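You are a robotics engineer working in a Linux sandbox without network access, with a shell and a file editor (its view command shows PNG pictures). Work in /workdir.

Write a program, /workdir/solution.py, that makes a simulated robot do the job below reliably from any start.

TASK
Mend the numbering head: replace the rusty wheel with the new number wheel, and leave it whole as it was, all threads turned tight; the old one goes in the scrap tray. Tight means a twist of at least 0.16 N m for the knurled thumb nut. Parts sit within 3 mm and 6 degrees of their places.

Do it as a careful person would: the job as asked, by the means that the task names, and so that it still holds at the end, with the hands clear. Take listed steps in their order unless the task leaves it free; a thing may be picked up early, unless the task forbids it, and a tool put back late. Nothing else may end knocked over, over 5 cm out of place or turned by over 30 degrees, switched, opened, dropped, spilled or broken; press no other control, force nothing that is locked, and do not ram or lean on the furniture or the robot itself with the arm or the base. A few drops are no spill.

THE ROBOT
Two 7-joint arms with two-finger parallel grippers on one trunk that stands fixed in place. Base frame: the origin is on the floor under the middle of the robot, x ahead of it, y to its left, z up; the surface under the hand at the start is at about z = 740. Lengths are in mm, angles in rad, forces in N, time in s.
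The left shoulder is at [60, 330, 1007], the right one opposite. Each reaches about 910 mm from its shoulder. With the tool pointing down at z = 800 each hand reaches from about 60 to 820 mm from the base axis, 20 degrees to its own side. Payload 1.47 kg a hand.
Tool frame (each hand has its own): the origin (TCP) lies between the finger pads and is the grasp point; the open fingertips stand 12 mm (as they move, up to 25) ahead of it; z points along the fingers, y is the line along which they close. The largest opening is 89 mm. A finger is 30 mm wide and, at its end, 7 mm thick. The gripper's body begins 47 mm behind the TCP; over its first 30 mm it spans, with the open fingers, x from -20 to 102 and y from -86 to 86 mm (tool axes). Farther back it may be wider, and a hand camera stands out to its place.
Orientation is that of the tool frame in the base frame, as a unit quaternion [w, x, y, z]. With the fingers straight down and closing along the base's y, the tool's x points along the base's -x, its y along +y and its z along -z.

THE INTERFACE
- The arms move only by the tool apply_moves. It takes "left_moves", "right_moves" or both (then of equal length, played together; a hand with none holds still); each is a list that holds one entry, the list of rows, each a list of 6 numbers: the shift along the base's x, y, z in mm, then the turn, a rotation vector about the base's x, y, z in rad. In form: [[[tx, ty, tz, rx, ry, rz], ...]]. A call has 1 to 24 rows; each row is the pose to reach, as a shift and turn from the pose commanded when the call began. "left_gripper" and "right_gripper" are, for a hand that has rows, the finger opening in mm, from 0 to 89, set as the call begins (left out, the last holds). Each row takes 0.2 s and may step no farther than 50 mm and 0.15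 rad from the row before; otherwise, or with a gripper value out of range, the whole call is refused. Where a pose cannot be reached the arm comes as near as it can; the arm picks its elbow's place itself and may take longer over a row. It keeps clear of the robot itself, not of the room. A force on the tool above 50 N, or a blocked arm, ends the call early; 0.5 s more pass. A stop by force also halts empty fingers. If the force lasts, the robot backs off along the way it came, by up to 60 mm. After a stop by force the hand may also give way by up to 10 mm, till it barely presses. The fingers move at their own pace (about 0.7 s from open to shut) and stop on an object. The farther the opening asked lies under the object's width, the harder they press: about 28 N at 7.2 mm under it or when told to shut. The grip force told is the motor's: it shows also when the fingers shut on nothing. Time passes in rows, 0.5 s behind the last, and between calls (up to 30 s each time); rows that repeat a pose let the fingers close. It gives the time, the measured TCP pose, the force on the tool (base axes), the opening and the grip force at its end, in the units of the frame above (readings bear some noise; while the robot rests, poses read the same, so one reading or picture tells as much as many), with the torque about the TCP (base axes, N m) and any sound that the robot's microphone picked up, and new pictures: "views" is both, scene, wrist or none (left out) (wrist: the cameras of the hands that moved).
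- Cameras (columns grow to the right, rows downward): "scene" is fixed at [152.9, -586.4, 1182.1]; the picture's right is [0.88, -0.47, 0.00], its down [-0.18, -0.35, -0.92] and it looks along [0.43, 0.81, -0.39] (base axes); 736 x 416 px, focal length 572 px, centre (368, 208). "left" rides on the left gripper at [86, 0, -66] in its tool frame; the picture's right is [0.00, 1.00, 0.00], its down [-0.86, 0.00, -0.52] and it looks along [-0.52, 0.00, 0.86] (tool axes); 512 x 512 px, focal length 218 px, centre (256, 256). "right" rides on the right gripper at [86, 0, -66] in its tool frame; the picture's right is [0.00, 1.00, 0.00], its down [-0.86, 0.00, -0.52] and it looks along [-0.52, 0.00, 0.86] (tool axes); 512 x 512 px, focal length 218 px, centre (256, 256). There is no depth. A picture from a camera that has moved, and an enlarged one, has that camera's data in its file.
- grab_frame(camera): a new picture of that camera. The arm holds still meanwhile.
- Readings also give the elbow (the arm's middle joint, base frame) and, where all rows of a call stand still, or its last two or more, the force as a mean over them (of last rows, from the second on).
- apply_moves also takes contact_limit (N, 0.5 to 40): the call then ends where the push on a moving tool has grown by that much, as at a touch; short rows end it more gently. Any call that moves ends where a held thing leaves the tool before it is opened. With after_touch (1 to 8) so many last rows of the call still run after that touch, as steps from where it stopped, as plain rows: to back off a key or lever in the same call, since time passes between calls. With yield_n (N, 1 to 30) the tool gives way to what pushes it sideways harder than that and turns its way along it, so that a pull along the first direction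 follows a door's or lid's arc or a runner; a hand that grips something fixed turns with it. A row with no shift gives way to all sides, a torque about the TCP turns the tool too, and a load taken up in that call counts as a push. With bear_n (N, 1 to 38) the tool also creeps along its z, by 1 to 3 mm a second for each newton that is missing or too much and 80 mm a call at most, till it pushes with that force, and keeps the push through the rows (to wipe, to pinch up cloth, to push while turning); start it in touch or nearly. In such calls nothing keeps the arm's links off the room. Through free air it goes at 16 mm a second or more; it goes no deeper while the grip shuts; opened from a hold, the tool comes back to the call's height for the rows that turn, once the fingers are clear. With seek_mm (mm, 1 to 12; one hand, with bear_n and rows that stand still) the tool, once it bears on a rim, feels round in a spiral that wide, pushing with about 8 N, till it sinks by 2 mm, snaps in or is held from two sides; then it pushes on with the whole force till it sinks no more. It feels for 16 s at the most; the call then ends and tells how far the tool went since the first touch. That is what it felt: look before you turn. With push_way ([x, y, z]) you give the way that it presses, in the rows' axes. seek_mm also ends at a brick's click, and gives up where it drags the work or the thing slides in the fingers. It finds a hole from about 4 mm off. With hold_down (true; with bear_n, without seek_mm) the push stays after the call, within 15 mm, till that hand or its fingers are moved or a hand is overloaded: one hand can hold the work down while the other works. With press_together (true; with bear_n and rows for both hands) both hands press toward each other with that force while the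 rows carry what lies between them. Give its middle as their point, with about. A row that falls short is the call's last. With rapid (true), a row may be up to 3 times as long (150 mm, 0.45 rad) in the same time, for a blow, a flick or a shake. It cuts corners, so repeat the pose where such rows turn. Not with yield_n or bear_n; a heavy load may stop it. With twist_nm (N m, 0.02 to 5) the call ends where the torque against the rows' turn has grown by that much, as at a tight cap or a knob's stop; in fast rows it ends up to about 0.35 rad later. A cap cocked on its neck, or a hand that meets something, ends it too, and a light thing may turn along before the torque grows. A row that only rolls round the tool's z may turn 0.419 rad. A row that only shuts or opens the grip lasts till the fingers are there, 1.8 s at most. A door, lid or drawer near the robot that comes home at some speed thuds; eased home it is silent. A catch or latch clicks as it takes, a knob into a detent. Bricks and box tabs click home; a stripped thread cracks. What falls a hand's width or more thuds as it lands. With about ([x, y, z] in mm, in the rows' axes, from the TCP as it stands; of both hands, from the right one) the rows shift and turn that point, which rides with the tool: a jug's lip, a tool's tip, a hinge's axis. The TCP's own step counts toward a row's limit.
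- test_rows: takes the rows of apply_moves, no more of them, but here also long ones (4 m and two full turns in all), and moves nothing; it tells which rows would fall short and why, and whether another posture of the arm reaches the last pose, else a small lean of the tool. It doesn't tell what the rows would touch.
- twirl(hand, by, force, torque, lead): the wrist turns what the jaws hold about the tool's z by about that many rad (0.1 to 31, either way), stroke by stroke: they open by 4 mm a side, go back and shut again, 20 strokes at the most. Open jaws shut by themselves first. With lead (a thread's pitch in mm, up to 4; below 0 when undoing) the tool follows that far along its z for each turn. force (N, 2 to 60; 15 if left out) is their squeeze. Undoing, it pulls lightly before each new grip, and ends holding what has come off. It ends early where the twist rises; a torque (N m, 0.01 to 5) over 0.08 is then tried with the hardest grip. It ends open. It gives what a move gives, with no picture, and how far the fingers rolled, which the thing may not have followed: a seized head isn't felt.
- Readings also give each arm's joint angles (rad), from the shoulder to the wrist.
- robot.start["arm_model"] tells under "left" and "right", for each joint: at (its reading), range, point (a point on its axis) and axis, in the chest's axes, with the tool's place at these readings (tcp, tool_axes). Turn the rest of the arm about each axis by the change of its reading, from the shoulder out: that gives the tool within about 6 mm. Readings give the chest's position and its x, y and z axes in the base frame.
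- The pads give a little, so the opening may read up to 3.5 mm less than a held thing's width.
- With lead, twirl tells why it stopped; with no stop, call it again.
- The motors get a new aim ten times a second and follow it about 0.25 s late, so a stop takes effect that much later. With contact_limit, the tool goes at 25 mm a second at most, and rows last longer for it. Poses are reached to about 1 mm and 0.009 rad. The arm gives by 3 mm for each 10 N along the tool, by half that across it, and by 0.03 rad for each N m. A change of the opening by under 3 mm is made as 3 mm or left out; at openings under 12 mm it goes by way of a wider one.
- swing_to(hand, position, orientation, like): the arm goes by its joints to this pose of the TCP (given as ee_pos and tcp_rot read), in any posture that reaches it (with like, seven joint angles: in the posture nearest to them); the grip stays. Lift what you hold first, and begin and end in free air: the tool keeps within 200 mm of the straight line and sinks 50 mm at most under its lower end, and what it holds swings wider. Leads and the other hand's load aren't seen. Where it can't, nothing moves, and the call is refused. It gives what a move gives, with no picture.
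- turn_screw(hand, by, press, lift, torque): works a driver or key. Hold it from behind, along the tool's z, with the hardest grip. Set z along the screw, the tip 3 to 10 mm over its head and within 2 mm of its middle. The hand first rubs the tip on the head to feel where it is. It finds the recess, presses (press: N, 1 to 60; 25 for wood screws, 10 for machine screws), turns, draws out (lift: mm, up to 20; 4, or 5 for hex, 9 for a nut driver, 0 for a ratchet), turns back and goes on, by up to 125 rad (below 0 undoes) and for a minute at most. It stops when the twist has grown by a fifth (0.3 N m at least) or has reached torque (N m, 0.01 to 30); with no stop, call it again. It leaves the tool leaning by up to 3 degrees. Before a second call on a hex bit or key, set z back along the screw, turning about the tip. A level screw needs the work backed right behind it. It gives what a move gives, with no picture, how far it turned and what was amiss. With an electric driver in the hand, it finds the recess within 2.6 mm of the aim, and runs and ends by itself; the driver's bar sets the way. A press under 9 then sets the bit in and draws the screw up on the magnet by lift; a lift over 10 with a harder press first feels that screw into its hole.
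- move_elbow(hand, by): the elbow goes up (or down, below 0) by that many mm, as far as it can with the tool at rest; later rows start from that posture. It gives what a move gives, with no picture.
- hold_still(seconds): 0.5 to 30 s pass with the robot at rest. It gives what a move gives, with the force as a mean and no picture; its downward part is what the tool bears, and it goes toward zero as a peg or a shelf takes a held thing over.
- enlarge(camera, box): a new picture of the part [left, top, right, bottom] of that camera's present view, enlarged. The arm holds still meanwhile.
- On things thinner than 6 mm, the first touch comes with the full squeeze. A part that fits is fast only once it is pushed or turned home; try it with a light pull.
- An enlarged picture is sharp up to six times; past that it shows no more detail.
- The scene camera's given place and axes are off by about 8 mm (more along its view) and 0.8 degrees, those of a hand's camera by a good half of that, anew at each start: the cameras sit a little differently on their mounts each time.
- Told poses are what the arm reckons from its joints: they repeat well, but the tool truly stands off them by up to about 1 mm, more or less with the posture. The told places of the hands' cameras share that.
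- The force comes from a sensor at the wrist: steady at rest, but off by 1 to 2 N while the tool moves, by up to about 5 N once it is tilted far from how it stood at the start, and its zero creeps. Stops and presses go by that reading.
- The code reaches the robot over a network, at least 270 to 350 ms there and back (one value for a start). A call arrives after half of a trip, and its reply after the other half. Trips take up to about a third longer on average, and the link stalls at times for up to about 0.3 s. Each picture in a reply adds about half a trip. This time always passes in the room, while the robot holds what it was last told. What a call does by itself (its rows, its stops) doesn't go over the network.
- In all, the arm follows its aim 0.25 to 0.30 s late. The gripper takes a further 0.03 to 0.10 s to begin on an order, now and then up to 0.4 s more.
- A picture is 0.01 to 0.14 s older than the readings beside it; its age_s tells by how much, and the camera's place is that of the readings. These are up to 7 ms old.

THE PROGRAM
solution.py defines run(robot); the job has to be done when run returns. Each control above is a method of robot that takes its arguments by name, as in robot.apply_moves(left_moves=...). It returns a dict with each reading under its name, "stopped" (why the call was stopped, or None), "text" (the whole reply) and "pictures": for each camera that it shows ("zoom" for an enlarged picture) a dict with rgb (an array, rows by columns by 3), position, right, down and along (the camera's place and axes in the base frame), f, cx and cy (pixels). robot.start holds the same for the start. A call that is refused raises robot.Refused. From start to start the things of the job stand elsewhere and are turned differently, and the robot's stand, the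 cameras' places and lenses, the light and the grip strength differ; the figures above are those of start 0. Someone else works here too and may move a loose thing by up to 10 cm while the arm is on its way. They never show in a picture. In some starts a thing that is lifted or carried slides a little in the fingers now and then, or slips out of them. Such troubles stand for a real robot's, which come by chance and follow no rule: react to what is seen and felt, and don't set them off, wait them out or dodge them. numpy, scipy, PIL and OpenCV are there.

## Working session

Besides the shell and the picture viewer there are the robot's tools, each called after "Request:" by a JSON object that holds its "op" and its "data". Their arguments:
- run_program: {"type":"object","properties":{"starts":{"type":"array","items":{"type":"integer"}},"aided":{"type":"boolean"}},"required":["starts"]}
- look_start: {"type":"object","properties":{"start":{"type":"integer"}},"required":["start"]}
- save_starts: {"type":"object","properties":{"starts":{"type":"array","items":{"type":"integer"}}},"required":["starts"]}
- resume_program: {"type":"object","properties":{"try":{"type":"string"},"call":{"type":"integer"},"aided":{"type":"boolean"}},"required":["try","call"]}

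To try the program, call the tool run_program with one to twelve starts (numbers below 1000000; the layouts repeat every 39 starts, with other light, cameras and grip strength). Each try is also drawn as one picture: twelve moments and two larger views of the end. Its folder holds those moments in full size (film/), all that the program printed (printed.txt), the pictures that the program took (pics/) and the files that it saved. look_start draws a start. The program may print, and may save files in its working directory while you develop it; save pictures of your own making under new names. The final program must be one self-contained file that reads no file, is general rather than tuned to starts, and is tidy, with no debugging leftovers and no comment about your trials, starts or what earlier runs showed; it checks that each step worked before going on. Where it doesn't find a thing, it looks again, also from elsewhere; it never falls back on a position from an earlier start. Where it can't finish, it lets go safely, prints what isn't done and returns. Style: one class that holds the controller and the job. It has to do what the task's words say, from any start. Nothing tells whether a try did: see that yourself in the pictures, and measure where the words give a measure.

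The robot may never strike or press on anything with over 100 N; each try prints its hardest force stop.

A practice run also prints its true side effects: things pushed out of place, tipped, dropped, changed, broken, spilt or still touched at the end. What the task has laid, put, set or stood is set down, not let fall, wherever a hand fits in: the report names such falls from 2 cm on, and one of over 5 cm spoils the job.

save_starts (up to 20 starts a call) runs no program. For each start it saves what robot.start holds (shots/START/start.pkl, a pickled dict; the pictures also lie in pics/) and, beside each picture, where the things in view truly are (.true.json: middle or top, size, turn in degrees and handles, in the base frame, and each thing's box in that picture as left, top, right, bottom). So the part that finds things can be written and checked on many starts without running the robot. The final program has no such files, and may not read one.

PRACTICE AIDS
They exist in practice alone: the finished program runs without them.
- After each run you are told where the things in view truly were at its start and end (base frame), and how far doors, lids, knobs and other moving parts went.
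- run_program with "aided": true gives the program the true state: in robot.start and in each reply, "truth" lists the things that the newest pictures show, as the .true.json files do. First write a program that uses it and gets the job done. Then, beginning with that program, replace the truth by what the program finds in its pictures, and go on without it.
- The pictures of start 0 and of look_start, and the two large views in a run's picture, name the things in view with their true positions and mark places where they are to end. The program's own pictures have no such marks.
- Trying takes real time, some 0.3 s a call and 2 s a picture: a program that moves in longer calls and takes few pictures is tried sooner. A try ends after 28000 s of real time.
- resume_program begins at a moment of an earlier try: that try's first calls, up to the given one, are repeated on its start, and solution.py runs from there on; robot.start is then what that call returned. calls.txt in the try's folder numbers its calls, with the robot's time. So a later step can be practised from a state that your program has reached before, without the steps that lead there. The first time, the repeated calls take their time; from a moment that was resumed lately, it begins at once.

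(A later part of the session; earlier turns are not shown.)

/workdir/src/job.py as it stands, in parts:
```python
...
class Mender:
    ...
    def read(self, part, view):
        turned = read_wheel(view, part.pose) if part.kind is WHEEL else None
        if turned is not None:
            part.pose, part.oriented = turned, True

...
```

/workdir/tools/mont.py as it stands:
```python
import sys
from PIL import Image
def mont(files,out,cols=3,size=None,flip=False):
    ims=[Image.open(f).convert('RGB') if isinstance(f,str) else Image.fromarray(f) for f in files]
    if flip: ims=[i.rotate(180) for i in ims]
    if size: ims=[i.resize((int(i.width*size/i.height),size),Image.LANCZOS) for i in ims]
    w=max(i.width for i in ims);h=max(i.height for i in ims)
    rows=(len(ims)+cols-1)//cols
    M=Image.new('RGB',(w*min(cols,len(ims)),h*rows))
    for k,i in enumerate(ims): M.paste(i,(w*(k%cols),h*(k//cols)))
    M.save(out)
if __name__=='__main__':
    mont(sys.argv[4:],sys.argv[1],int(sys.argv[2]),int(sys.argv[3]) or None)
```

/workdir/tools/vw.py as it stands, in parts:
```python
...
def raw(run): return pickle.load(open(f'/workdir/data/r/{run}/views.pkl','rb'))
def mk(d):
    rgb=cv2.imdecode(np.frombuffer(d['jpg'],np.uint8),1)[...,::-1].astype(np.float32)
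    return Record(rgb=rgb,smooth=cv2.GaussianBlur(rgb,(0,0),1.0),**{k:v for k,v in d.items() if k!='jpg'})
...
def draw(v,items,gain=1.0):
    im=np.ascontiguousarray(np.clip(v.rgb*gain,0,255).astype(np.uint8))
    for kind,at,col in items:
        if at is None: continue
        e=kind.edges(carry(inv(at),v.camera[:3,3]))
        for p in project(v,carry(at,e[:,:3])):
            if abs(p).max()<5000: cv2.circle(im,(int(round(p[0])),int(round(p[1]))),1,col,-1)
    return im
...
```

```bash
cd /workdir && cat src/see.py; cat src/dev.py
```

```text
"""Mends the numbering head: swaps its rusty wheel for the new one and tightens the nut.

Poses are 4 x 4 matrices in the base frame, with their z axis up.  The origin of the head and of
each part lies on the shaft's axis at the thing's foot; x points from the head's front, where the
wheels show 0, to its guide post.  The origin of a hand is its TCP; the fingers close along y and
the camera rides on the -x side.  Lengths are in mm and angles in rad.
"""
import math
from itertools import product
from types import SimpleNamespace as Record

import cv2
import numpy as np
from numpy.linalg import inv, norm
from scipy.spatial.transform import Rotation

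# Heights in the head, above the table.
BASE_TOP = 25.0
STACK_FOOT = 32.0
PLATE_FOOT = 92.0
NUT_FOOT = 100.5
SHAFT_TIP = 112.0
NUT_TOP = 117.5
WHEELS = 5
WHEEL_HEIGHT = 12.0
DIGIT_ANGLE = math.tau / 10
THREAD_LEAD = 1.25 / math.tau
TRAY_FLOOR = 4.0
UP = np.array([0.0, 0.0, 1.0])

# The digits 0 to 9 as they lie on a wheel's rim: 16 rows of 20 bits each.
GLYPHS = (
@GLYPHS@)


# ---------------------------------------------------------------- poses

def pose(place=(0, 0, 0), yaw=0.0, tilt=(0, 0, 0)):
    """The pose that is turned by yaw, then tilted by a rotation vector, then put at place."""
    matrix = np.eye(4)
    matrix[:3, :3] = (Rotation.from_rotvec(tilt) * Rotation.from_rotvec([0, 0, yaw])).as_matrix()
    matrix[:3, 3] = place
    return matrix


def yaw_of(at):
    return math.atan2(at[1, 0] - at[0, 1], at[0, 0] + at[1, 1])


def tilt_of(at):
    return Rotation.from_matrix((at @ pose(yaw=-yaw_of(at)))[:3, :3]).as_rotvec()


def wrap(angle, period=math.tau):
    return (angle + period / 2) % period - period / 2


def carry(at, points):
    return np.asarray(points, float) @ at[:3, :3].T + at[:3, 3]


def raised(at, by):
    return pose((0, 0, by)) @ at


def at_height(at, z):
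    return raised(at, z - at[2, 3])


def level(at, z):
    return pose((at[0, 3], at[1, 3], z), yaw_of(at))


def row_between(a, b):
    """The shift and the turn, in base axes, that lead from one pose to another."""
    return np.r_[b[:3, 3] - a[:3, 3], Rotation.from_matrix(b[:3, :3] @ a[:3, :3].T).as_rotvec()]


def after_row(at, row):
    return pose(at[:3, 3] + row[:3], tilt=row[3:]) @ pose(-at[:3, 3]) @ at


def apart(a, b):
    """The distance between two poses as seen from above."""
    return norm(a[:2, 3] - b[:2, 3])


# ---------------------------------------------------------------- shapes
# An edge model lists, for an eye in the thing's own frame, points on the edges that it sees.
# A row holds the point, the edge's direction, and 1 where the edge is told by its blue alone.

def ring_edge(radius, z, count, x=0.0):
    angle = (np.arange(count) + 0.5) * math.tau / count
    cos, sin, zero = np.cos(angle), np.sin(angle), np.zeros(count)
    return np.c_[x + radius * cos, radius * sin, zero + z, -sin, cos, zero, zero]


def line_edge(a, b, count, blue=0):
    share = np.linspace(0.1, 0.9, count)[:, None]
    return np.c_[a + (b - a) * share, np.tile([*(b - a) / norm(b - a), blue], (count, 1))]


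def block_edges(eye, box, foot, fillet, blue=0):
    """The edges of a rounded block; without a foot, only of the sides that face away."""
    front, back, half, top = np.add(box, [fillet, -fillet, -fillet, -fillet])
    corners = np.array([[front, -half, 0], [back, -half, 0], [back, half, 0], [front, half, 0]])
    edges = []
    for a, b in zip(corners, np.roll(corners, -1, axis=0)):
        outward = np.cross(b - a, UP) / norm(b - a)
        facing = (eye - a) @ outward > 0
        if facing and foot is None:
            continue
        lift = UP * (foot + fillet if facing else top)
        bulge = np.cross(b - a, eye - a - lift)
        shifts = [lift + bulge * np.sign(bulge @ outward) * fillet / norm(bulge)]
        if facing:
            shifts.append(UP * top + (0.93 * UP + 0.37 * outward) * fillet)
        edges += [line_edge(a + shift, b + shift, 22, blue) for shift in shifts]
    return np.vstack(edges)


def wheel_edges(eye):
    corners = [np.array([21.25 * math.cos(k * DIGIT_ANGLE), 21.25 * math.sin(k * DIGIT_ANGLE), 9])
               for k in range(11)]
    rim = [line_edge(a, b, 8) for a, b in zip(corners, corners[1:])]
    return np.vstack(rim + [ring_edge(4.28, WHEEL_HEIGHT, 32)])


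def plate_edges(eye):
    return np.vstack([block_edges(eye, PLATE.box, 0, 0.55), ring_edge(4.65, 8, 24),
                      ring_edge(3.67, 8, 20, x=36.6)])


def nut_edges(eye):
    return np.vstack([ring_edge(14.25, 17, 83), ring_edge(4.29, 17, 40)])


def stand_edges(eye):
    """The base and the black foot on it, less what the stack may hide."""
    edges = np.vstack([block_edges(eye, STAND.box, None, 5.6, blue=1),
                       block_edges(eye, (-26, 47.7, 26, STACK_FOOT), 24.0, 1.2)])
    for z in np.arange(STACK_FOOT, NUT_FOOT, 6.0):
        share = (z - edges[:, 2:3]) / (eye[2] - edges[:, 2:3])
        x, y = (edges[:, :2] + (eye[:2] - edges[:, :2]) * share).T
        edges = edges[(np.hypot(x, y) > 23) & (np.hypot(x - 31, y) > 10)]
    return edges


def head_edges(eye):
    return np.vstack([stand_edges(eye), nut_edges(eye) + [0, 0, NUT_FOOT, 0, 0, 0, 0]])


def outside(box, points, is_round=False):
    """How far points lie outside a box's outline, seen from above; below 0 within it."""
    front, back, half, _ = box
    x, y = abs(points[..., 0] - (front + back) / 2), abs(points[..., 1])
    return np.hypot(x, y) - half if is_round else np.maximum(x - (back - front) / 2, y - half)


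def hand_points(opening):
    """Points on the underside of a hand: its fingers, its body and its camera."""
    fingers = [(x, side * (opening / 2 + share * (7 + 0.48 * rise)), rise - 24)
               for x in (-12, 0, 12) for side in (-1, 1) for share in (0, 1)
               for rise in (0, 10, 20, 35, 50)]
    body = [(x, y, 47) for x in (-30, -10, 10, 30) for y in range(-80, 81, 20)]
    camera = [(x, y, 47) for x in (-102, -80, -55) for y in range(-45, 46, 18)]
    return np.array(fingers + body + camera, float)


def ramp(value, low, high):
    return np.clip((value - low) / (high - low), 0, 1)


def steel(red, blue):
    return ramp(np.hypot(red - 0.1, blue - 0.055), 0.09, 0.04)


# A kind of thing: its box (front, back, half width, top), whether it is round, the turns that are
# tried for it, its edge model, and how well a tint (red and blue, against the table's) suits it.
WHEEL = Record(box=(-21, 21, 21, WHEEL_HEIGHT), round=True, turns=np.arange(3) * DIGIT_ANGLE / 3,
               edges=wheel_edges, colour=steel, width=40.4, grip_height=25.5)
RUSTY = Record(**{**vars(WHEEL),
                  "colour": lambda red, blue: ramp(red, 0.25, 0.4) * ramp(blue, -0.07, -0.15)})
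PLATE = Record(box=(-18, 48, 18, 8), round=False, turns=(0, math.pi), edges=plate_edges,
               colour=steel, width=36.0, grip_height=25.5)
NUT = Record(box=(-14.5, 14.5, 14.5, 17), round=True, turns=(0,), edges=nut_edges,
             colour=lambda red, blue: ramp(-blue - red, 0.15, 0.35), width=28.4, grip_height=29.0)
STAND = Record(box=(-47.5, 62.5, 70, BASE_TOP), round=False, turns=np.arange(4) * math.pi / 2,
               edges=stand_edges, colour=lambda red, blue: ramp(blue - red, 0.12, 0.22))
HEAD = Record(**{**vars(STAND), "edges": head_edges})
TRAY = Record(box=(-50, 50, 60, 22), round=False,
              colour=lambda red, blue: ramp(red, 0.2, 0.32) * ramp(blue, -0.18, -0.1))


# ---------------------------------------------------------------- seeing

def make_view(picture, camera, tint):
    """A picture with the pose of its camera (x right, y down, z ahead) and the table's tint."""
    rgb = picture["rgb"].astype(np.float32)
    return Record(rgb=rgb, smooth=cv2.GaussianBlur(rgb, (0, 0), 1.0), camera=camera, tint=tint,
                  f=picture["f"], centre=np.array([picture["cx"], picture["cy"]]) - 0.5)


def told_camera(picture):
    axes = np.c_[picture["right"], picture["down"], picture["along"]]
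    return pose(picture["position"], tilt=Rotation.from_matrix(axes).as_rotvec())


def project(view, points):
    local = carry(inv(view.camera), points)
    return view.centre + view.f * local[..., :2] / np.maximum(local[..., 2:], 1)


def scale_at(view, point):
    """Pixels for each mm at a point."""
    return view.f / norm(point - view.camera[:3, 3])


def sample(image, pixels):
    pixels = np.clip(pixels, -9, 9999).astype(np.float32)
    return cv2.remap(image, pixels[..., 0], pixels[..., 1], cv2.INTER_LINEAR)


def plane(centre, halves, cell):
    """A level grid of points; its rows run along x and its columns along y."""
    x, y = np.meshgrid(*[np.arange(-half, half, cell) for half in halves], indexing="ij")
    return np.dstack([x, y, 0 * x]) + centre


def tints(view, points, blur):
    """Red and blue against green, and the brightness, at some points; blur is in mm."""
    middle = points.reshape(-1, 3).mean(axis=0)
    soft = cv2.GaussianBlur(view.rgb, (0, 0), max(0.7, blur * scale_at(view, middle)))
    red, green, blue = np.moveaxis(sample(soft, project(view, points)) + 6, -1, 0)
    return np.log(red / green) - view.tint[0], np.log(blue / green) - view.tint[1], green - 6


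def blobs(view, kind, centre, half):
    """Rough poses, best first, where a patch has a kind's colour and outline."""
    front, back, width, top = kind.box
    cell = max(width / 24, half / 220)
    middle = np.array([(front + back) / 2, 0, 0.6 * top])
    points = plane(centre + middle * UP, (half, half), cell)
    red, blue, light = tints(view, points, cell / 2)
    evidence = (kind.colour(red, blue) * (light > 3)).astype(np.float32)
    gap, band = top / 4, width / 2
    size = math.ceil(math.hypot((back - front) / 2 + gap + band, width + gap + band) / cell)
    patch = plane(0, (size + 0.5, size + 0.5), 1) * cell + cell / 2
    yaws = [0.0] if kind.round else np.arange(36) * math.pi / 36
    scores = []
    for yaw in yaws:
        out = outside(kind.box, carry(pose(middle, -yaw), patch), kind.round)
        inside = ramp(out, cell, -cell)
        around = ramp(out, gap - cell, gap + cell) * (out < gap + band)
        scores.append(cv2.filter2D(evidence, -1, inside / inside.sum() - around / around.sum()))
    best, turn = np.max(scores, axis=0), np.argmax(scores, axis=0)
    found = []
    while len(found) < 5 and best.max() > 0.3:
        peak = np.unravel_index(best.argmax(), best.shape)
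        found.append(pose(points[peak], yaws[turn[peak]]) @ pose(-middle))
        best[norm(points - points[peak], axis=2) < 1.8 * width] = 0
    return found


def match_edges(view, edges, at, reach):
    """For each model point: the picture's nearest clear edge, its normal, and if there is one."""
    pixels = project(view, carry(at, edges[:, :3]))
    along = project(view, carry(at, edges[:, :3] + 0.1 * edges[:, 3:6])) - pixels
    along /= norm(along, axis=1, keepdims=True) + 1e-9
    normal = along[:, ::-1] * [1, -1]
    steps = np.arange(-reach - 2, reach + 3)
    across = pixels[:, None] + steps[:, None] * normal[:, None]
    profile = sum(sample(view.smooth, across + k * along[:, None]) for k in (-1.5, 0, 1.5)) / 3
    slope = (profile[:, 2:] - profile[:, :-2]) / 2
    slope = np.where(edges[:, 6:], abs(slope @ [-0.7, -1.0, 1.7]), norm(slope, axis=2))
    inner, steps = slope[:, 1:-1], steps[2:-2]
    peaks = (inner >= slope[:, 2:]) & (inner > slope[:, :-2])
    merit = peaks * np.sqrt(inner) * np.exp(-0.85 * (steps / reach) ** 2)
    row, k = np.arange(len(edges)), merit.argmax(axis=1)
    before, peak, after = slope[row, k], slope[row, k + 1], slope[row, k + 2]
    fine = np.clip((before - after) / np.minimum(2 * (before - 2 * peak + after), -1e-6), -0.5, 0.5)
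    shown = (across.min(axis=(1, 2)) > 2) & (across.max(axis=(1, 2)) < len(view.rgb) - 3)
    clear = (merit[row, k] > 0) & (peak > max(2.5, 2.2 * np.percentile(slope, 20)))
    return pixels + (steps[k] + fine)[:, None] * normal, normal, shown & clear, shown


def fit(view, kind, guess, slack):
    """Draws a guess onto the picture's edges; gives the pose and the share of edges that agree.

    slack tells how far the guess may be off: sideways, in height, in tilt and in yaw.
    """
    prior = np.diag(np.array(slack, float)[[0, 0, 1, 2, 2, 3]] ** -2)
    change, at = np.zeros(6), guess
    edges = kind.edges(carry(inv(at), view.camera[:3, 3]))
    for reach in (16, 12, 9, 7, 5, 4, 3, 3):
        target, normal, good, _ = match_edges(view, edges, at, reach)
        points = edges[:, :3]
        nudges = [0, *np.eye(3), *(np.cross(axis, points) for axis in np.eye(3))]
        moved = project(view, carry(at, [points + 1e-4 * nudge for nudge in nudges]))
        miss, *others = ((moved - target) * normal).sum(axis=2)[:, good] * 3 / reach
        slopes = (np.array(others) - miss) / 1e-4
        step = np.zeros(6)
        for _ in range(6):
            weighted = slopes / (1 + (miss + step @ slopes) ** 2) ** 2
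            step = -np.linalg.solve(weighted @ slopes.T + prior, weighted @ miss + prior @ change)
        change += step
        at = guess @ pose(change[:3], tilt=change[3:])
        if reach == 7:
            edges = kind.edges(carry(inv(at), view.camera[:3, 3]))
    target, _, good, shown = match_edges(view, edges, at, 6)
    miss = norm(project(view, carry(at, edges[:, :3])) - target, axis=1)
    agree = good & (miss < max(1.0, 0.3 * scale_at(view, at[:3, 3])))
    return at, agree.sum() / max(shown.sum(), 0.75 * len(edges))


def best_fit(view, kind, guesses, slack, enough=0.6):
    """The best fit from some guesses and from beside them, or None where the thing isn't there."""
    best, quality = None, enough
    shifts = np.diag([slack[0], slack[0], slack[1]]) * 0.8
    for shift in (np.zeros(3), *shifts, *-shifts):
        for guess in guesses:
            at, share = fit(view, kind, guess @ pose(shift), slack)
            if share > quality:
                best, quality = at, share
        if quality > 0.93:
            break
    return best


def recognise(view, kind, near, within, slack, enough=0.6):
    """The exact pose of a thing that stands at most that far from a pose, or None."""
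    rough = [at for at in blobs(view, kind, near[:3, 3], within + kind.box[1] + 25)
             if apart(at, near) < within]
    if kind is TRAY:
        return rough[0] if rough else None
    middle = pose(((kind.box[0] + kind.box[1]) / 2, 0, 0))
    guesses = [at @ middle @ pose(yaw=turn) @ inv(middle)
               for at in (near, *rough) for turn in kind.turns]
    return best_fit(view, kind, guesses, slack, enough)


def digit_face(view, wheel, k):
    """The darkness over the place of a wheel's digit k, at the size of a glyph."""
    angle, z = np.meshgrid(np.linspace(-0.255, 0.255, 60) + k * DIGIT_ANGLE,
                           np.linspace(8.1, 0.9, 48))
    points = carry(wheel, np.dstack([-21.4 * np.cos(angle), -21.4 * np.sin(angle), z]))
    face = sample(view.rgb, project(view, points)).mean(axis=2)
    face = np.clip(face, *np.percentile(face, [10, 60]))
    return -cv2.resize(face, (20, 16), interpolation=cv2.INTER_AREA)


def pattern(image):
    values = np.ravel(image) - np.mean(image)
    return values / (norm(values) + 1e-6)


def read_wheel(view, wheel):
    """Turns a wheel's pose by whole digits till it tallies with those seen; None if unsure."""
    glyphs = np.array([pattern(np.unpackbits(np.frombuffer(bytes.fromhex(glyph), np.uint8)))
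                       for glyph in GLYPHS])
    eye = carry(inv(wheel), view.camera[:3, 3])
    facing = math.atan2(-eye[1], -eye[0]) / DIGIT_ANGLE
    places = math.floor(facing) + np.arange(-1, 3)
    votes = np.average([np.roll(glyphs @ pattern(digit_face(view, wheel, k)), -k) for k in places],
                       axis=0, weights=np.cos((places - facing) * DIGIT_ANGLE) ** 2)
    second, best = np.sort(votes)[-2:]
    if best < 0.55 or best - second < 0.06:
        return None
    return wheel @ pose(yaw=-votes.argmax() * DIGIT_ANGLE)


# ================= dev hooks =================
import time as _time, pickle as _pickle, os as _os, sys as _sys, traceback as _tb
_T0=_time.time(); _D=Record(log=None,n=0,me=None,Q=[],calls=0,faces=[],views=[],events=[])
np.set_printoptions(suppress=True,linewidth=250,precision=1)
def _sh(T):
    if T is None: return 'None'
    t=np.degrees(tilt_of(T)); return '[%.1f %.1f %.1f y%.1f t%.1f,%.1f]'%(*T[:3,3],math.degrees(yaw_of(T)),t[0],t[1])
def _log(*a): print(*a,file=_D.log)
def _stack():
    return '>'.join(f.name for f in _tb.extract_stack() if hasattr(Mender,f.name) and f.name not in('run','mend','bring','play','go','look','travel','take'))
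_fit0,_best0,_read0=fit,best_fit,read_wheel
def fit(*a):
    r=_fit0(*a); _D.Q.append(r[1]); return r
def best_fit(view,kind,guesses,slack,enough=.6):
    _D.Q=[]; r=_best0(view,kind,guesses,slack,enough); name=[k for k in('WHEEL','RUSTY','PLATE','NUT','STAND','HEAD') if globals()[k] is kind][0]
    _log(f'    FIT p{view.n} {name} q{max(_D.Q):.2f} n{len(_D.Q)} {_sh(r)}'); _D.views[view.n]['fits'].append((name,guesses,slack,r,max(_D.Q))); return r
def read_wheel(view,wheel):
    r=_read0(view,wheel); _log('    READ',None if r is None else round(yaw_of(inv(wheel)@r)/DIGIT_ANGLE),_sh(r)); _D.views[view.n]['read']=(wheel,r); return r
class _Spy:
    def __init__(s,r): s.r=r; s.start=r.start; s.Refused=r.Refused; s.last=None
    def __getattr__(s,k):
        def f(**kw):
            _D.calls+=1; s.last=getattr(s.r,k)(**kw); return s.last
        return f
class Dev(Mender):
    def play(s,hand,rows,opening=None,**o):
        try: return super().play(hand,rows,opening,**o)
        except InterruptedError as e: _log('  !!',e); raise
        finally:
            r=s.reading; n=hand.name; st=r['stopped'] or ''
            ex=[l[:110] for l in r['text'].split('\n') if not l.startswith(('clock','left_','right_','chest','left j','right j','stopped','truth'))]
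            if 'views' in o: ex=[t['yaw'] for t in r.get('truth',[]) if 'nut' in t['name']]
            st='CONTACT' if "row's line" in st else st[8:120]
            _log(f"{_D.calls} {r['clock']:.0f}s {n[0]} {_stack()} {_sh(s.where(hand))} aim{row_between(s.where(hand),hand.aim)[:3]} F{s.force(hand)} M{s.twist(hand)} o{s.opening(hand)} j{r[n+'_joint angles'][2]:.1f},{r[n+'_joint angles'][6]:.2f}",st,*ex)
    def look(s,hand,point=None,radius=None):
        v=super().look(hand,point,radius); v.n=len(_D.views); tr=s.robot.last.get('truth')
        cv2.imwrite(f'v{v.n:03d}.jpg',v.rgb[...,::-1].astype(np.uint8),[cv2.IMWRITE_JPEG_QUALITY,96,cv2.IMWRITE_JPEG_SAMPLING_FACTOR,cv2.IMWRITE_JPEG_SAMPLING_FACTOR_444])
        _D.views.append(dict(jpg=open(f'v{v.n:03d}.jpg','rb').read(),camera=v.camera,tint=v.tint,f=v.f,centre=v.centre,truth=tr,fits=[],stack=_stack(),hand=s.where(hand))); _os.remove(f'v{v.n:03d}.jpg')
        near=[(t['name'][:9],t['centre'],t['yaw'],t['tilt']) for t in tr or [] if point is not None and 'centre' in t and 'head' not in _stack() and norm(np.array(t['centre'])-point)<14]
        _log(f'{_D.calls}   LOOK p{v.n} {hand.name[0]} {_stack()}',*near); return v
    def take(s,part,wanted):
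        _log('== TAKE',part.name,'real %.0f'%(_time.time()-_T0)); s.dump()
        try: return super().take(part,wanted)
        except InterruptedError as e: s.event(e); raise
    def event(s,e):
        if not getattr(e,'told',0): _log('== SETBACK',e); _D.events.append(f"{s.reading['clock']:.0f}s {e}")
        if isinstance(e,Exception): e.told=1
    def wrap(s,name,*a):
        try: r=getattr(super(),name)(*a); _log('==',name,r); return r
        except InterruptedError as e: s.event(e); raise
    def swing(s,h,g): super().swing(h,g); _log('== SWING',h.name,s.reading['clock'],s.reading[h.name+'_joint angles'],s.reading['stopped'])
    def park(s,*a): return s.wrap('park',*a)
    def scrap(s,*a): return s.wrap('scrap',*a)
    def mount(s,*a): return s.wrap('mount',*a)
    def reconcile(s,shots):
        r=super().reconcile(shots); _log('== CAL',r,len(shots),s.worker.name,[_sh(h.fix) for h in s.hands],_sh(s.head.pose)); return r
    def feel_height(s): super().feel_height(); _log('== TABLE %.2f'%s.table)
    def dump(s): _pickle.dump(dict(views=_D.views,bare=s.bare),open('views.pkl','wb'))
def run(robot):
    _D.log=open('log.txt','w',buffering=1); m=Dev(_Spy(robot))
    try: m.run()
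    except BaseException: _log(_tb.format_exc()); raise
    finally:
        m.dump(); _log('real %.0f'%(_time.time()-_T0))
        if _D.events: print('; '.join(e[:44] for e in _D.events)[:200])
```

```bash
cd /workdir && cat tools/lg.sh tools/vw.py; for s in 8 30; do echo == $s; grep -n "slipped" data/r/015_$s/log.txt | head; done
```

```text
#!/bin/bash
# lg.sh file from to : compact log lines
sed -n "$2,$3p" $1 | sed -E "s/\('numbering'.*//; s/(park|mount|scrap|feel_height)>\1/\1/; s/ +/ /g; s/\[ /[/g; s/ \]/]/g" | cut -c1-${4:-200}
"""helpers for views.pkl"""
import sys,pickle,cv2,numpy as np,os
sys.path[:0]=['/workdir/src','/workdir/tools']
from core import *
import core
from mont import mont
np.set_printoptions(suppress=True,linewidth=200,precision=2)
def sh(T):
    if T is None: return 'None'
    t=np.degrees(tilt_of(T)); return '[%.1f %.1f %.1f y%.1f t%.1f,%.1f]'%(*T[:3,3],math.degrees(yaw_of(T)),t[0],t[1])
def raw(run): return pickle.load(open(f'/workdir/data/r/{run}/views.pkl','rb'))
def mk(d):
    rgb=cv2.imdecode(np.frombuffer(d['jpg'],np.uint8),1)[...,::-1].astype(np.float32)
    return Record(rgb=rgb,smooth=cv2.GaussianBlur(rgb,(0,0),1.0),**{k:v for k,v in d.items() if k!='jpg'})
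def views(run): return [mk(d) for d in raw(run)['views']]
def draw(v,items,gain=1.0):
    im=np.ascontiguousarray(np.clip(v.rgb*gain,0,255).astype(np.uint8))
    for kind,at,col in items:
        if at is None: continue
        e=kind.edges(carry(inv(at),v.camera[:3,3]))
        for p in project(v,carry(at,e[:,:3])):
            if abs(p).max()<5000: cv2.circle(im,(int(round(p[0])),int(round(p[1]))),1,col,-1)
    return im
def show(v,gain=1.0):
    return draw(v,[(getattr(core,f[0]),f[3] if f[3] is not None else f[1][0],(0,255,0) if f[3] is not None else (255,0,0)) for f in v.fits],gain)
if __name__=='__main__':
    ims=[]
    for a in sys.argv[2:]:
        run,ps=a.split(':'); R=raw(run)['views']
        for p in ps.split(','):
            im=show(mk(R[int(p)])); cv2.putText(im,f'{run}:{p}',(5,25),0,0.8,(255,255,0),2); ims.append(im)
    mont(ims,'/workdir/view/'+sys.argv[1]+'.png',min(len(ims),3 if len(ims)<7 else 4),440 if len(ims)<7 else 340)
== 8
289:  !! the thumb nut slipped from the fingers
291:== SETBACK the thumb nut slipped from the fingers
== 30
188:  !! the new wheel slipped from the fingers
190:== SETBACK the new wheel slipped from the fingers
319:  !! the thumb nut slipped from the fingers
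321:== SETBACK the thumb nut slipped from the fingers
```

```bash
cd /workdir && tools/lg.sh data/r/015_8/log.txt 276 312 190; echo; tools/lg.sh data/r/015_30/log.txt 308 340 190
```

```text
== TAKE thumb nut real 805
208 393s r pick_up>cross [528.4 -16.0 901.5 y-22.6 t-0.0,-0.0] aim[-0.3 0.6 0.6] F[1. -0.2 1.4] M-0.01 o70.3 j0.6,-1.97 
209 LOOK p56 r pick_up>search>sight
210 LOOK p57 r pick_up>search>sight>look_at ('knurled t', [530.0, -16.0, 748.0], -40.0, 0)
 FIT p57 NUT q1.00 n2 [528.2 -15.5 738.2 y0.0 t-0.0,-0.1]
211 396s r pick_up>cross [528.3 -15.4 902.5 y-18.2 t0.0,0.1] aim[-0.1 -0.1 -0.1] F[0.7 -0.2 0.9] M0.0 o43.3 j0.6,-2.04 
212 402s r pick_up>lower [528.3 -15.2 786.1 y-18.2 t0.0,0.1] aim[-0.1 -0.2 0.2] F[0.7 -0.1 1.5] M0.0 o43.3 j0.5,-1.96 
213 LOOK p58 r pick_up>look_at ('knurled t', [530.0, -16.0, 748.0], -40.0, 0)
 FIT p58 NUT q0.98 n2 [528.2 -15.6 737.7 y72.0 t-0.1,-0.0]
214 403s r pick_up [528.2 -15.1 786.3 y-18.2 t0.0,0.1] aim[-0. -0.5 0.1] F[0.8 -0.1 1.7] M0.0 o43.3 j0.5,-1.96 
215 405s r pick_up>grip>lower [528.2 -14.8 766.2 y-18.2 t0.0,0.1] aim[-0. -0.8 0.1] F[0.5 0.1 1.4] M0.0 o43.3 j0.5,-1.94 
216 407s r pick_up>grip>wait [528.3 -14.9 766.6 y-18.2 t0.0,0.1] aim[-0.1 -0.7 -0.3] F[0.6 0. 1.4] M0.0 o28.5 j0.5,-1.94 
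218 410s r pick_up>rise>wait [527.9 -15.5 857.2 y-18.2 t0.0,0.1] aim[-0.1 -0.1 -0.3] F[0.6 -0.3 1.4] M0.0 o43.3 j0.6,-2.01 
 !! the thumb nut slipped from the fingers
218 410s r pick_up>rise [527.9 -15.5 857.2 y-18.2 t0.0,0.1] aim[-0.1 -0.1 -0.3] F[0.6 -0.3 1.4] M0.0 o43.3 j0.6,-2.01 
== SETBACK the thumb nut slipped from the fingers
== TAKE thumb nut real 821
219 411s r pick_up>cross>rise [527.8 -16.0 902.3 y-18.2 t0.0,0.1] aim[0. 0.4 0.1] F[0.9 -0.7 1.4] M0.0 o43.3 j0.6,-2.04 
220 413s r pick_up>cross [527.9 -15.6 902.6 y-18.2 t0.0,0.1] aim[-0. -0. -0.2] F[0.7 -0.4 1.] M-0.01 o70.3 j0.6,-2.04 
221 LOOK p59 r pick_up>search>sight
222 LOOK p60 r pick_up>search>sight>look_at ('knurled t', [530.0, -65.0, 748.0], 33.0, 180)
 FIT p60 NUT q0.69 n14 [528.0 -64.1 733.0 y0.0 t-0.1,-0.1]
223 416s r pick_up>cross [527.2 -63.6 902.7 y-18.1 t0.1,0.1] aim[0.7 -0.5 -0.2] F[0. 0.1 1.2] M-0.01 o43.3 j0.6,-2.14 
224 421s r pick_up>lower [527.8 -64.2 786.6 y-18.2 t0.0,0.1] aim[0.2 0.1 -0.1] F[0.7 0. 1.4] M0.0 o43.3 j0.5,-2.04 
225 LOOK p61 r pick_up>look_at
 FIT p61 NUT q0.00 n7 None
== SETBACK the thumb nut is no longer where it was seen
== TAKE thumb nut real 832
226 424s r pick_up>cross>rise [527.7 -64.2 902.8 y-18.2 t0.1,0.1] aim[0.2 0.1 -0.3] F[0.5 0.1 1.4] M0.0 o43.3 j0.6,-2.14 
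227 425s r pick_up>cross [527.8 -64.1 902.5 y-18.2 t0.0,0.1] aim[0.2 -0. -0.1] F[0.6 0. 1.3] M0.0 o70.3 j0.6,-2.14 
228 LOOK p62 r pick_up>search>sight
229 LOOK p63 r pick_up>search>sight>look_at
 FIT p63 NUT q0.72 n14 [577.9 -8.7 733.1 y-0.0 t0.1,-0.2]
230 428s r pick_up>cross [578.2 -9.3 901.9 y-53.9 t-0.2,0.2] aim[-0.3 0.6 0.3] F[0.6 0. 1.3] M0.0 o43.3 j0.5,-1.47 
231 434s r pick_up>lower [577.4 -8.6 785.6 y-53.7 t-0.2,0.2] aim[0.5 -0. 0.6] F[1. 0.1 1.5] M0.0 o43.3 j0.4,-1.42 
232 LOOK p64 r pick_up>look_at
 FIT p64 NUT q0.62 n14 None

226 LOOK p64 l pick_up>search>sight
227 LOOK p65 l pick_up>search>sight>look_at ('knurled t', [477.0, 175.0, 748.0], -6.0, 0)
 FIT p65 NUT q1.00 n2 [476.6 175.4 739.4 y0.0 t0.1,-0.2]
228 405s l pick_up>cross [476.7 175.7 904.9 y54.1 t0.1,-0.1] aim[-0.1 -0.3 0.] F[0.2 -0.2 0.1] M0.01 o43.0 j0.3,-1.84 
229 410s l pick_up>lower [476.3 175.8 789.0 y54.0 t0.1,-0.1] aim[0.3 -0.4 -0.1] F[0. -0.2 0.1] M0.02 o43.0 j0.3,-1.76 
230 LOOK p66 l pick_up>look_at ('knurled t', [477.0, 175.0, 748.0], -6.0, 0)
 FIT p66 NUT q0.93 n10 [475.8 174.7 740.2 y-0.0 t0.1,-0.1]
231 412s l pick_up [475.4 174.7 789.2 y54.0 t0.1,-0.1] aim[0.4 0. -0.3] F[0.2 -0.1 0.1] M0.01 o43.0 j0.3,-1.75 
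232 414s l pick_up>grip>lower [475.9 174.7 768.7 y54.0 t0.1,-0.1] aim[-0.1 0. 0.1] F[0.4 -0.6 0.2] M0.02 o43.0 j0.3,-1.73 
233 415s l pick_up>grip>wait [475.8 174.7 769.0 y54.0 t0.1,-0.1] aim[-0. 0. -0.2] F[0.4 0.2 0.4] M0.02 o28.7 j0.3,-1.73 
235 419s l pick_up>rise>wait [476.0 174.6 905.6 y54.0 t0.1,-0.1] aim[0.1 0. -0.2] F[0.3 0. 0.] M0.01 o43.0 j0.3,-1.84 
 !! the thumb nut slipped from the fingers
235 419s l pick_up>rise [476.0 174.6 905.6 y54.0 t0.1,-0.1] aim[0.1 0. -0.2] F[0.3 0. 0.] M0.01 o43.0 j0.3,-1.84 
== SETBACK the thumb nut slipped from the fingers
== TAKE thumb nut real 835
236 420s l pick_up>cross [475.7 174.5 904.4 y54.0 t0.1,-0.1] aim[0.4 0.1 0.5] F[0.6 -0.2 0.1] M0.03 o70.0 j0.3,-1.84 
237 LOOK p67 l pick_up>search>sight
238 LOOK p68 l pick_up>search>sight>look_at
 FIT p68 NUT q0.71 n14 [494.0 197.0 733.5 y0.0 t0.1,-0.2]
239 423s l pick_up>cross [493.9 197.2 904.6 y54.0 t0.1,-0.1] aim[0.1 -0.2 0.2] F[0.3 0. -0.1] M0.01 o43.0 j0.3,-1.89 
240 429s l pick_up>lower [493.7 196.9 788.6 y54.0 t0.1,-0.1] aim[0.2 0.1 0.2] F[0.3 -0.1 0.1] M0.01 o43.0 j0.3,-1.81 
241 LOOK p69 l pick_up>look_at
 FIT p69 NUT q0.58 n14 None
== SETBACK the thumb nut is no longer where it was seen
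== TAKE thumb nut real 845
242 432s l pick_up>cross>rise [493.9 197.1 905.5 y54.0 t0.1,-0.1] aim[0. -0.1 -0.4] F[0.2 -0.1 0.2] M0.01 o43.0 j0.3,-1.89 
243 433s l pick_up>cross [494.1 197.1 905.3 y54.0 t0.1,-0.1] aim[-0.1 -0.1 -0.4] F[-0.1 0. 0.2] M0.01 o70.0 j0.3,-1.89 
244 LOOK p70 l pick_up>search>sight
245 LOOK p71 l pick_up>search>sight>look_at
 FIT p71 NUT q0.71 n14 [493.7 197.2 733.8 y-0.0 t0.0,0.0]
246 436s l pick_up>cross [494.1 197.1 905.3 y54.0 t0.1,-0.1] aim[-0.4 0.1 -0.4] F[0.1 0.3 0.2] M0.01 o43.0 j0.3,-1.89 
247 441s l pick_up>lower [493.5 197.0 788.8 y54.0 t0.1,-0.1] aim[0.2 0.1 0.1] F[0.2 0. 0.2] M0.01 o43.0 j0.3,-1.81 
248 LOOK p72 l pick_up>look_at
```

```bash
cd /workdir && python3 tools/vw.py a1 015_8:58,60,64 015_30:66,68,69; python3 - <<'E'
import sys; sys.path.insert(0,'tools')
from vw import *
for run,ps in (('015_8',(57,60,63,64)),('015_30',(65,68,69))):
    R=raw(run)['views']
    for p in ps: print(run,p,[t for t in R[p]['truth'] if 'nut' in t['name']])
E
```

```text
015_8 57 [{'name': 'knurled thumb nut', 'centre': [530.0, -16.0, 748.0], 'size': [29.0, 29.0, 17.0], 'yaw': -40.0, 'tilt': 0, 'foot_top_z': [740.0, 757.0]}]
015_8 60 [{'name': 'knurled thumb nut', 'centre': [530.0, -65.0, 748.0], 'size': [29.0, 29.0, 17.0], 'yaw': 33.0, 'tilt': 180, 'foot_top_z': [740.0, 757.0]}]
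015_8 63 []
015_8 64 []
015_30 65 [{'name': 'knurled thumb nut', 'centre': [477.0, 175.0, 748.0], 'size': [29.0, 29.0, 17.0], 'yaw': -6.0, 'tilt': 0, 'foot_top_z': [740.0, 757.0]}]
015_30 68 []
015_30 69 []
```

View /workdir/view/a1.png

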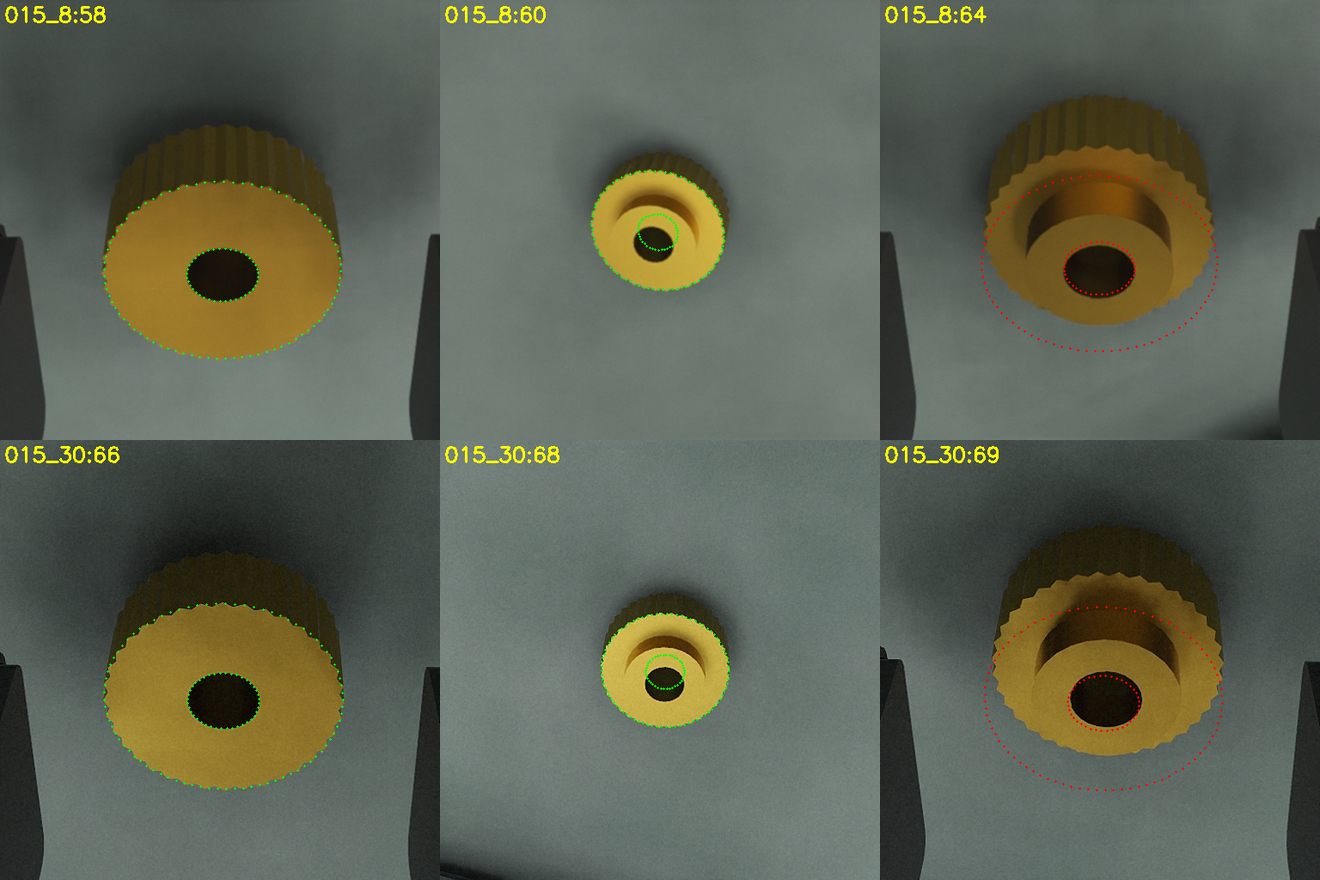

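```bash
cd /workdir && grep -n "slipped" data/r/015_12/log.txt; grep -n "PLATE\|end plate" data/r/015_12/log.txt | cut -c1-200; python3 - <<'E'
import sys; sys.path.insert(0,'tools')
from vw import *
R=raw('015_12')['views']
last=None
for p,v in enumerate(R):
    t=[(t['centre'],t['yaw'],t['tilt']) for t in v['truth'] or [] if 'plate' in t['name']]
    if t and t!=last: print(p,t); last=t
E
```

```text
116:  !! the end plate slipped from the fingers
118:== SETBACK the end plate slipped from the fingers
134:  !! the end plate slipped from the fingers
136:== SETBACK the end plate slipped from the fingers
100:== TAKE end plate real 428
104:84   LOOK p23 r see_on_shaft>look_at ('end plate', [551.0, -68.0, 836.0], -163.0, 1)
105:    FIT p23 PLATE q0.65 n42 [545.6 -54.1 831.6 y-72.0 t0.8,-0.7]
112:91   LOOK p24 r park>park>see_held>look_at ('end plate', [550.0, -69.0, 884.0], -163.0, 1)
113:    FIT p24 PLATE q0.87 n14 [545.5 -54.5 879.4 y-72.1 t0.2,0.3]
116:  !! the end plate slipped from the fingers
118:== SETBACK the end plate slipped from the fingers
119:== TAKE end plate real 458
123:98   LOOK p26 r pick_up>search>sight>look_at ('end plate', [421.0, -213.0, 744.0], 123.0, 180)
124:    FIT p26 PLATE q0.82 n56 [408.3 -220.4 741.3 y33.2 t-0.2,1.0]
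128:102   LOOK p27 r pick_up>look_at ('end plate', [421.0, -213.0, 744.0], 123.0, 180)
129:    FIT p27 PLATE q0.93 n28 [408.0 -221.7 739.9 y33.6 t-0.2,-0.1]
134:  !! the end plate slipped from the fingers
136:== SETBACK the end plate slipped from the fingers
137:== TAKE end plate real 484
140:110   LOOK p29 r pick_up>search>sight>look_at ('end plate', [408.0, -215.0, 744.0], 155.0, 180)
141:    FIT p29 PLATE q0.71 n56 [401.7 -228.7 740.9 y65.9 t-0.5,0.3]
144:113   LOOK p30 r pick_up>look_at ('end plate', [408.0, -215.0, 744.0], 155.0, 180)
145:    FIT p30 PLATE q0.97 n4 [401.5 -228.5 739.8 y65.9 t0.0,-0.1]
150:118   LOOK p31 r park>park>see_held>look_at ('end plate', [408.0, -215.0, 885.0], 156.0, 180)
151:    FIT p31 PLATE q0.94 n2 [402.1 -227.8 879.0 y66.4 t0.5,-0.4]
312:== TAKE end plate real 746
316:234   LOOK p66 r pick_up>search>sight>look_at ('end plate', [433.0, -160.0, 744.0], 161.0, 180)
317:    FIT p66 PLATE q0.89 n56 [427.6 -174.0 741.5 y71.0 t-0.9,0.6]
320:237   LOOK p67 r pick_up>look_at ('end plate', [433.0, -160.0, 744.0], 161.0, 180)
321:    FIT p67 PLATE q0.99 n4 [427.6 -173.5 739.7 y71.1 t0.2,-0.1]
326:242   LOOK p68 r mount>mount>see_held>look_at ('end plate', [433.0, -160.0, 884.0], 161.0, 180)
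327:    FIT p68 PLATE q0.86 n14 [427.9 -172.7 877.9 y71.5 t0.9,-0.1]
332:246   LOOK p70 r mount>mount>see_held>look_at ('end plate', [550.0, -67.0, 882.0], 17.0, 179)
333:    FIT p70 PLATE q0.87 n14 [545.8 -53.5 877.3 y-72.9 t-0.1,0.1]
343:255   LOOK p72 r mount>mount>see_on_shaft>look_at ('end plate', [551.0, -68.0, 836.0], 17.0, 179)
344:    FIT p72 PLATE q0.75 n42 [546.2 -53.4 831.3 y-72.5 t0.3,0.2]
0 [([551.0, -68.0, 836.0], -163.0, 1)]
24 [([550.0, -69.0, 884.0], -163.0, 1)]
25 [([421.0, -213.0, 744.0], 123.0, 180)]
28 [([408.0, -215.0, 744.0], 155.0, 180)]
31 [([408.0, -215.0, 885.0], 156.0, 180)]
32 [([433.0, -160.0, 744.0], 161.0, 180)]
68 [([433.0, -160.0, 884.0], 161.0, 180)]
69 [([551.0, -67.0, 883.0], 17.0, 179)]
70 [([550.0, -67.0, 882.0], 17.0, 179)]
71 [([551.0, -68.0, 836.0], 17.0, 179)]
```

```bash
cd /workdir && python3 - <<'E'
import sys,glob,re,os; sys.path.insert(0,'tools')
for d in sorted(glob.glob('data/r/*')):
    L=open(d+'/log.txt').read().split('\n')
    for i,l in enumerate(L):
        if '!!' in l and 'slipped' in l:
            print(os.path.basename(d), l.strip()[3:30], '|', re.sub(r' aim.*','',L[i-1])[:110])
E
```

```text
012_10 the new wheel slipped from  | 159 276s r withdraw>park>park>set_down>cross [408.8 78.4 902.9 y18.8 t-0.1,-0.1]
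012_23 the thumb nut slipped from  | 224 407s r pick_up>grip>wait [507.8 47.5 769.3 y-17.8 t-0.1,-0.1]
012_30 the new wheel slipped from  | 165 301s l pick_up>grip>wait [536.4 63.9 765.3 y166.2 t-0.1,-0.1]
012_30 the new wheel slipped from  | 181 327s l mount>mount>park>park>set_down [600.0 99.7 798.8 y172.1 t-0.3,0.0]
012_30 the new wheel slipped from  | 278 486s l pick_up>grip>wait [601.0 99.8 765.6 y171.1 t-0.1,-0.1]
015_10 the thumb nut slipped from  | 231 404s l pick_up>rise>wait [448.5 -102.5 870.9 y18.1 t-0.1,-0.0]
015_12 the end plate slipped from  | 94 166s r park>park>set_down>wait [431.5 -186.7 830.7 y-76.9 t-0.2,-0.0]
015_12 the end plate slipped from  | 107 193s r pick_up>rise>wait [420.5 -213.1 905.8 y33.4 t0.2,0.1]
015_30 the new wheel slipped from  | 149 275s l mount>mount>cross>wait [602.5 229.3 905.1 y58.3 t-0.4,-0.1]
015_30 the thumb nut slipped from  | 235 419s l pick_up>rise>wait [476.0 174.6 905.6 y54.0 t0.1,-0.1]
015_5 the number wheel slipped fr | 102 193s r draw_off>wait [633.5 -213.8 876.0 y-17.8 t0.1,0.3]
015_5 the rusty wheel slipped fro | 154 282s l scrap>scrap>set_down>lower>wait [668.6 237.3 789.7 y19.9 t0.1,0.0]
015_5 the end plate slipped from  | 236 426s r pick_up>rise>wait [644.3 -371.8 854.4 y-34.4 t-0.1,0.1]
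015_8 the thumb nut slipped from  | 218 410s r pick_up>rise>wait [527.9 -15.5 857.2 y-18.2 t0.0,0.1]
```

```bash
cd /workdir && grep -n "FIT.*PLATE" data/r/015_8/log.txt data/r/015_5/log.txt| cut -c1-120; python3 - <<'E'
import sys; sys.path.insert(0,'tools')
from vw import *
ims=[]
for run,p in (('015_12',27),('015_12',67),('015_12',72),('015_12',23)):
    ims.append(draw(mk(raw(run)['views'][p]),[],1.3))
R=raw('015_8')['views']
for v in R:
    if v['stack'].endswith('pick_up>look_at') and v['fits'][0][0]=='PLATE': ims.append(draw(mk(v),[],1.3))
R=raw('015_5')['views']
for v in R:
    if v['stack'].endswith('pick_up>look_at') and v['fits'][0][0]=='PLATE': ims.append(draw(mk(v),[],1.3)); break
mont(ims,'view/a1.png',3,440)
E
```

```text
data/r/015_8/log.txt:95:    FIT p17 PLATE q0.70 n42 [673.4 -49.3 828.6 y-17.5 t-0.1,0.5]
data/r/015_8/log.txt:103:    FIT p18 PLATE q0.82 n14 [673.3 -49.1 876.4 y-17.4 t0.7,0.4]
data/r/015_8/log.txt:250:    FIT p49 PLATE q0.88 n56 [528.4 -111.2 740.8 y-15.8 t0.7,0.8]
data/r/015_8/log.txt:254:    FIT p50 PLATE q0.99 n4 [528.8 -111.4 737.9 y-15.9 t-0.1,-0.3]
data/r/015_8/log.txt:260:    FIT p51 PLATE q0.81 n14 [530.2 -111.7 875.7 y-15.8 t-0.3,-1.0]
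data/r/015_8/log.txt:265:    FIT p53 PLATE q0.82 n14 [673.6 -49.3 877.0 y-17.3 t-0.1,0.2]
data/r/015_8/log.txt:274:    FIT p55 PLATE q0.83 n42 [672.7 -49.0 829.0 y-17.1 t0.1,0.6]
data/r/015_5/log.txt:99:    FIT p20 PLATE q0.75 n42 [633.2 -214.4 831.7 y0.4 t0.2,0.7]
data/r/015_5/log.txt:107:    FIT p21 PLATE q0.90 n14 [634.4 -215.1 877.7 y-0.0 t-0.4,0.0]
data/r/015_5/log.txt:307:    FIT p63 PLATE q0.84 n56 [631.6 -362.9 741.2 y-34.5 t0.2,0.5]
data/r/015_5/log.txt:311:    FIT p64 PLATE q0.99 n4 [632.2 -363.4 739.5 y-34.4 t-0.4,-0.2]
data/r/015_5/log.txt:324:    FIT p66 PLATE q0.84 n56 [631.3 -364.0 741.0 y-34.5 t0.3,0.5]
data/r/015_5/log.txt:328:    FIT p67 PLATE q0.98 n4 [631.6 -364.2 739.5 y-34.5 t-0.3,-0.3]
data/r/015_5/log.txt:334:    FIT p68 PLATE q0.85 n14 [632.0 -365.3 878.5 y-34.3 t-0.4,-0.7]
data/r/015_5/log.txt:339:    FIT p70 PLATE q0.81 n14 [632.5 -215.0 878.1 y0.4 t0.1,-0.1]
data/r/015_5/log.txt:348:    FIT p72 PLATE q0.82 n42 [632.8 -214.5 832.1 y0.4 t0.4,1.0]
```

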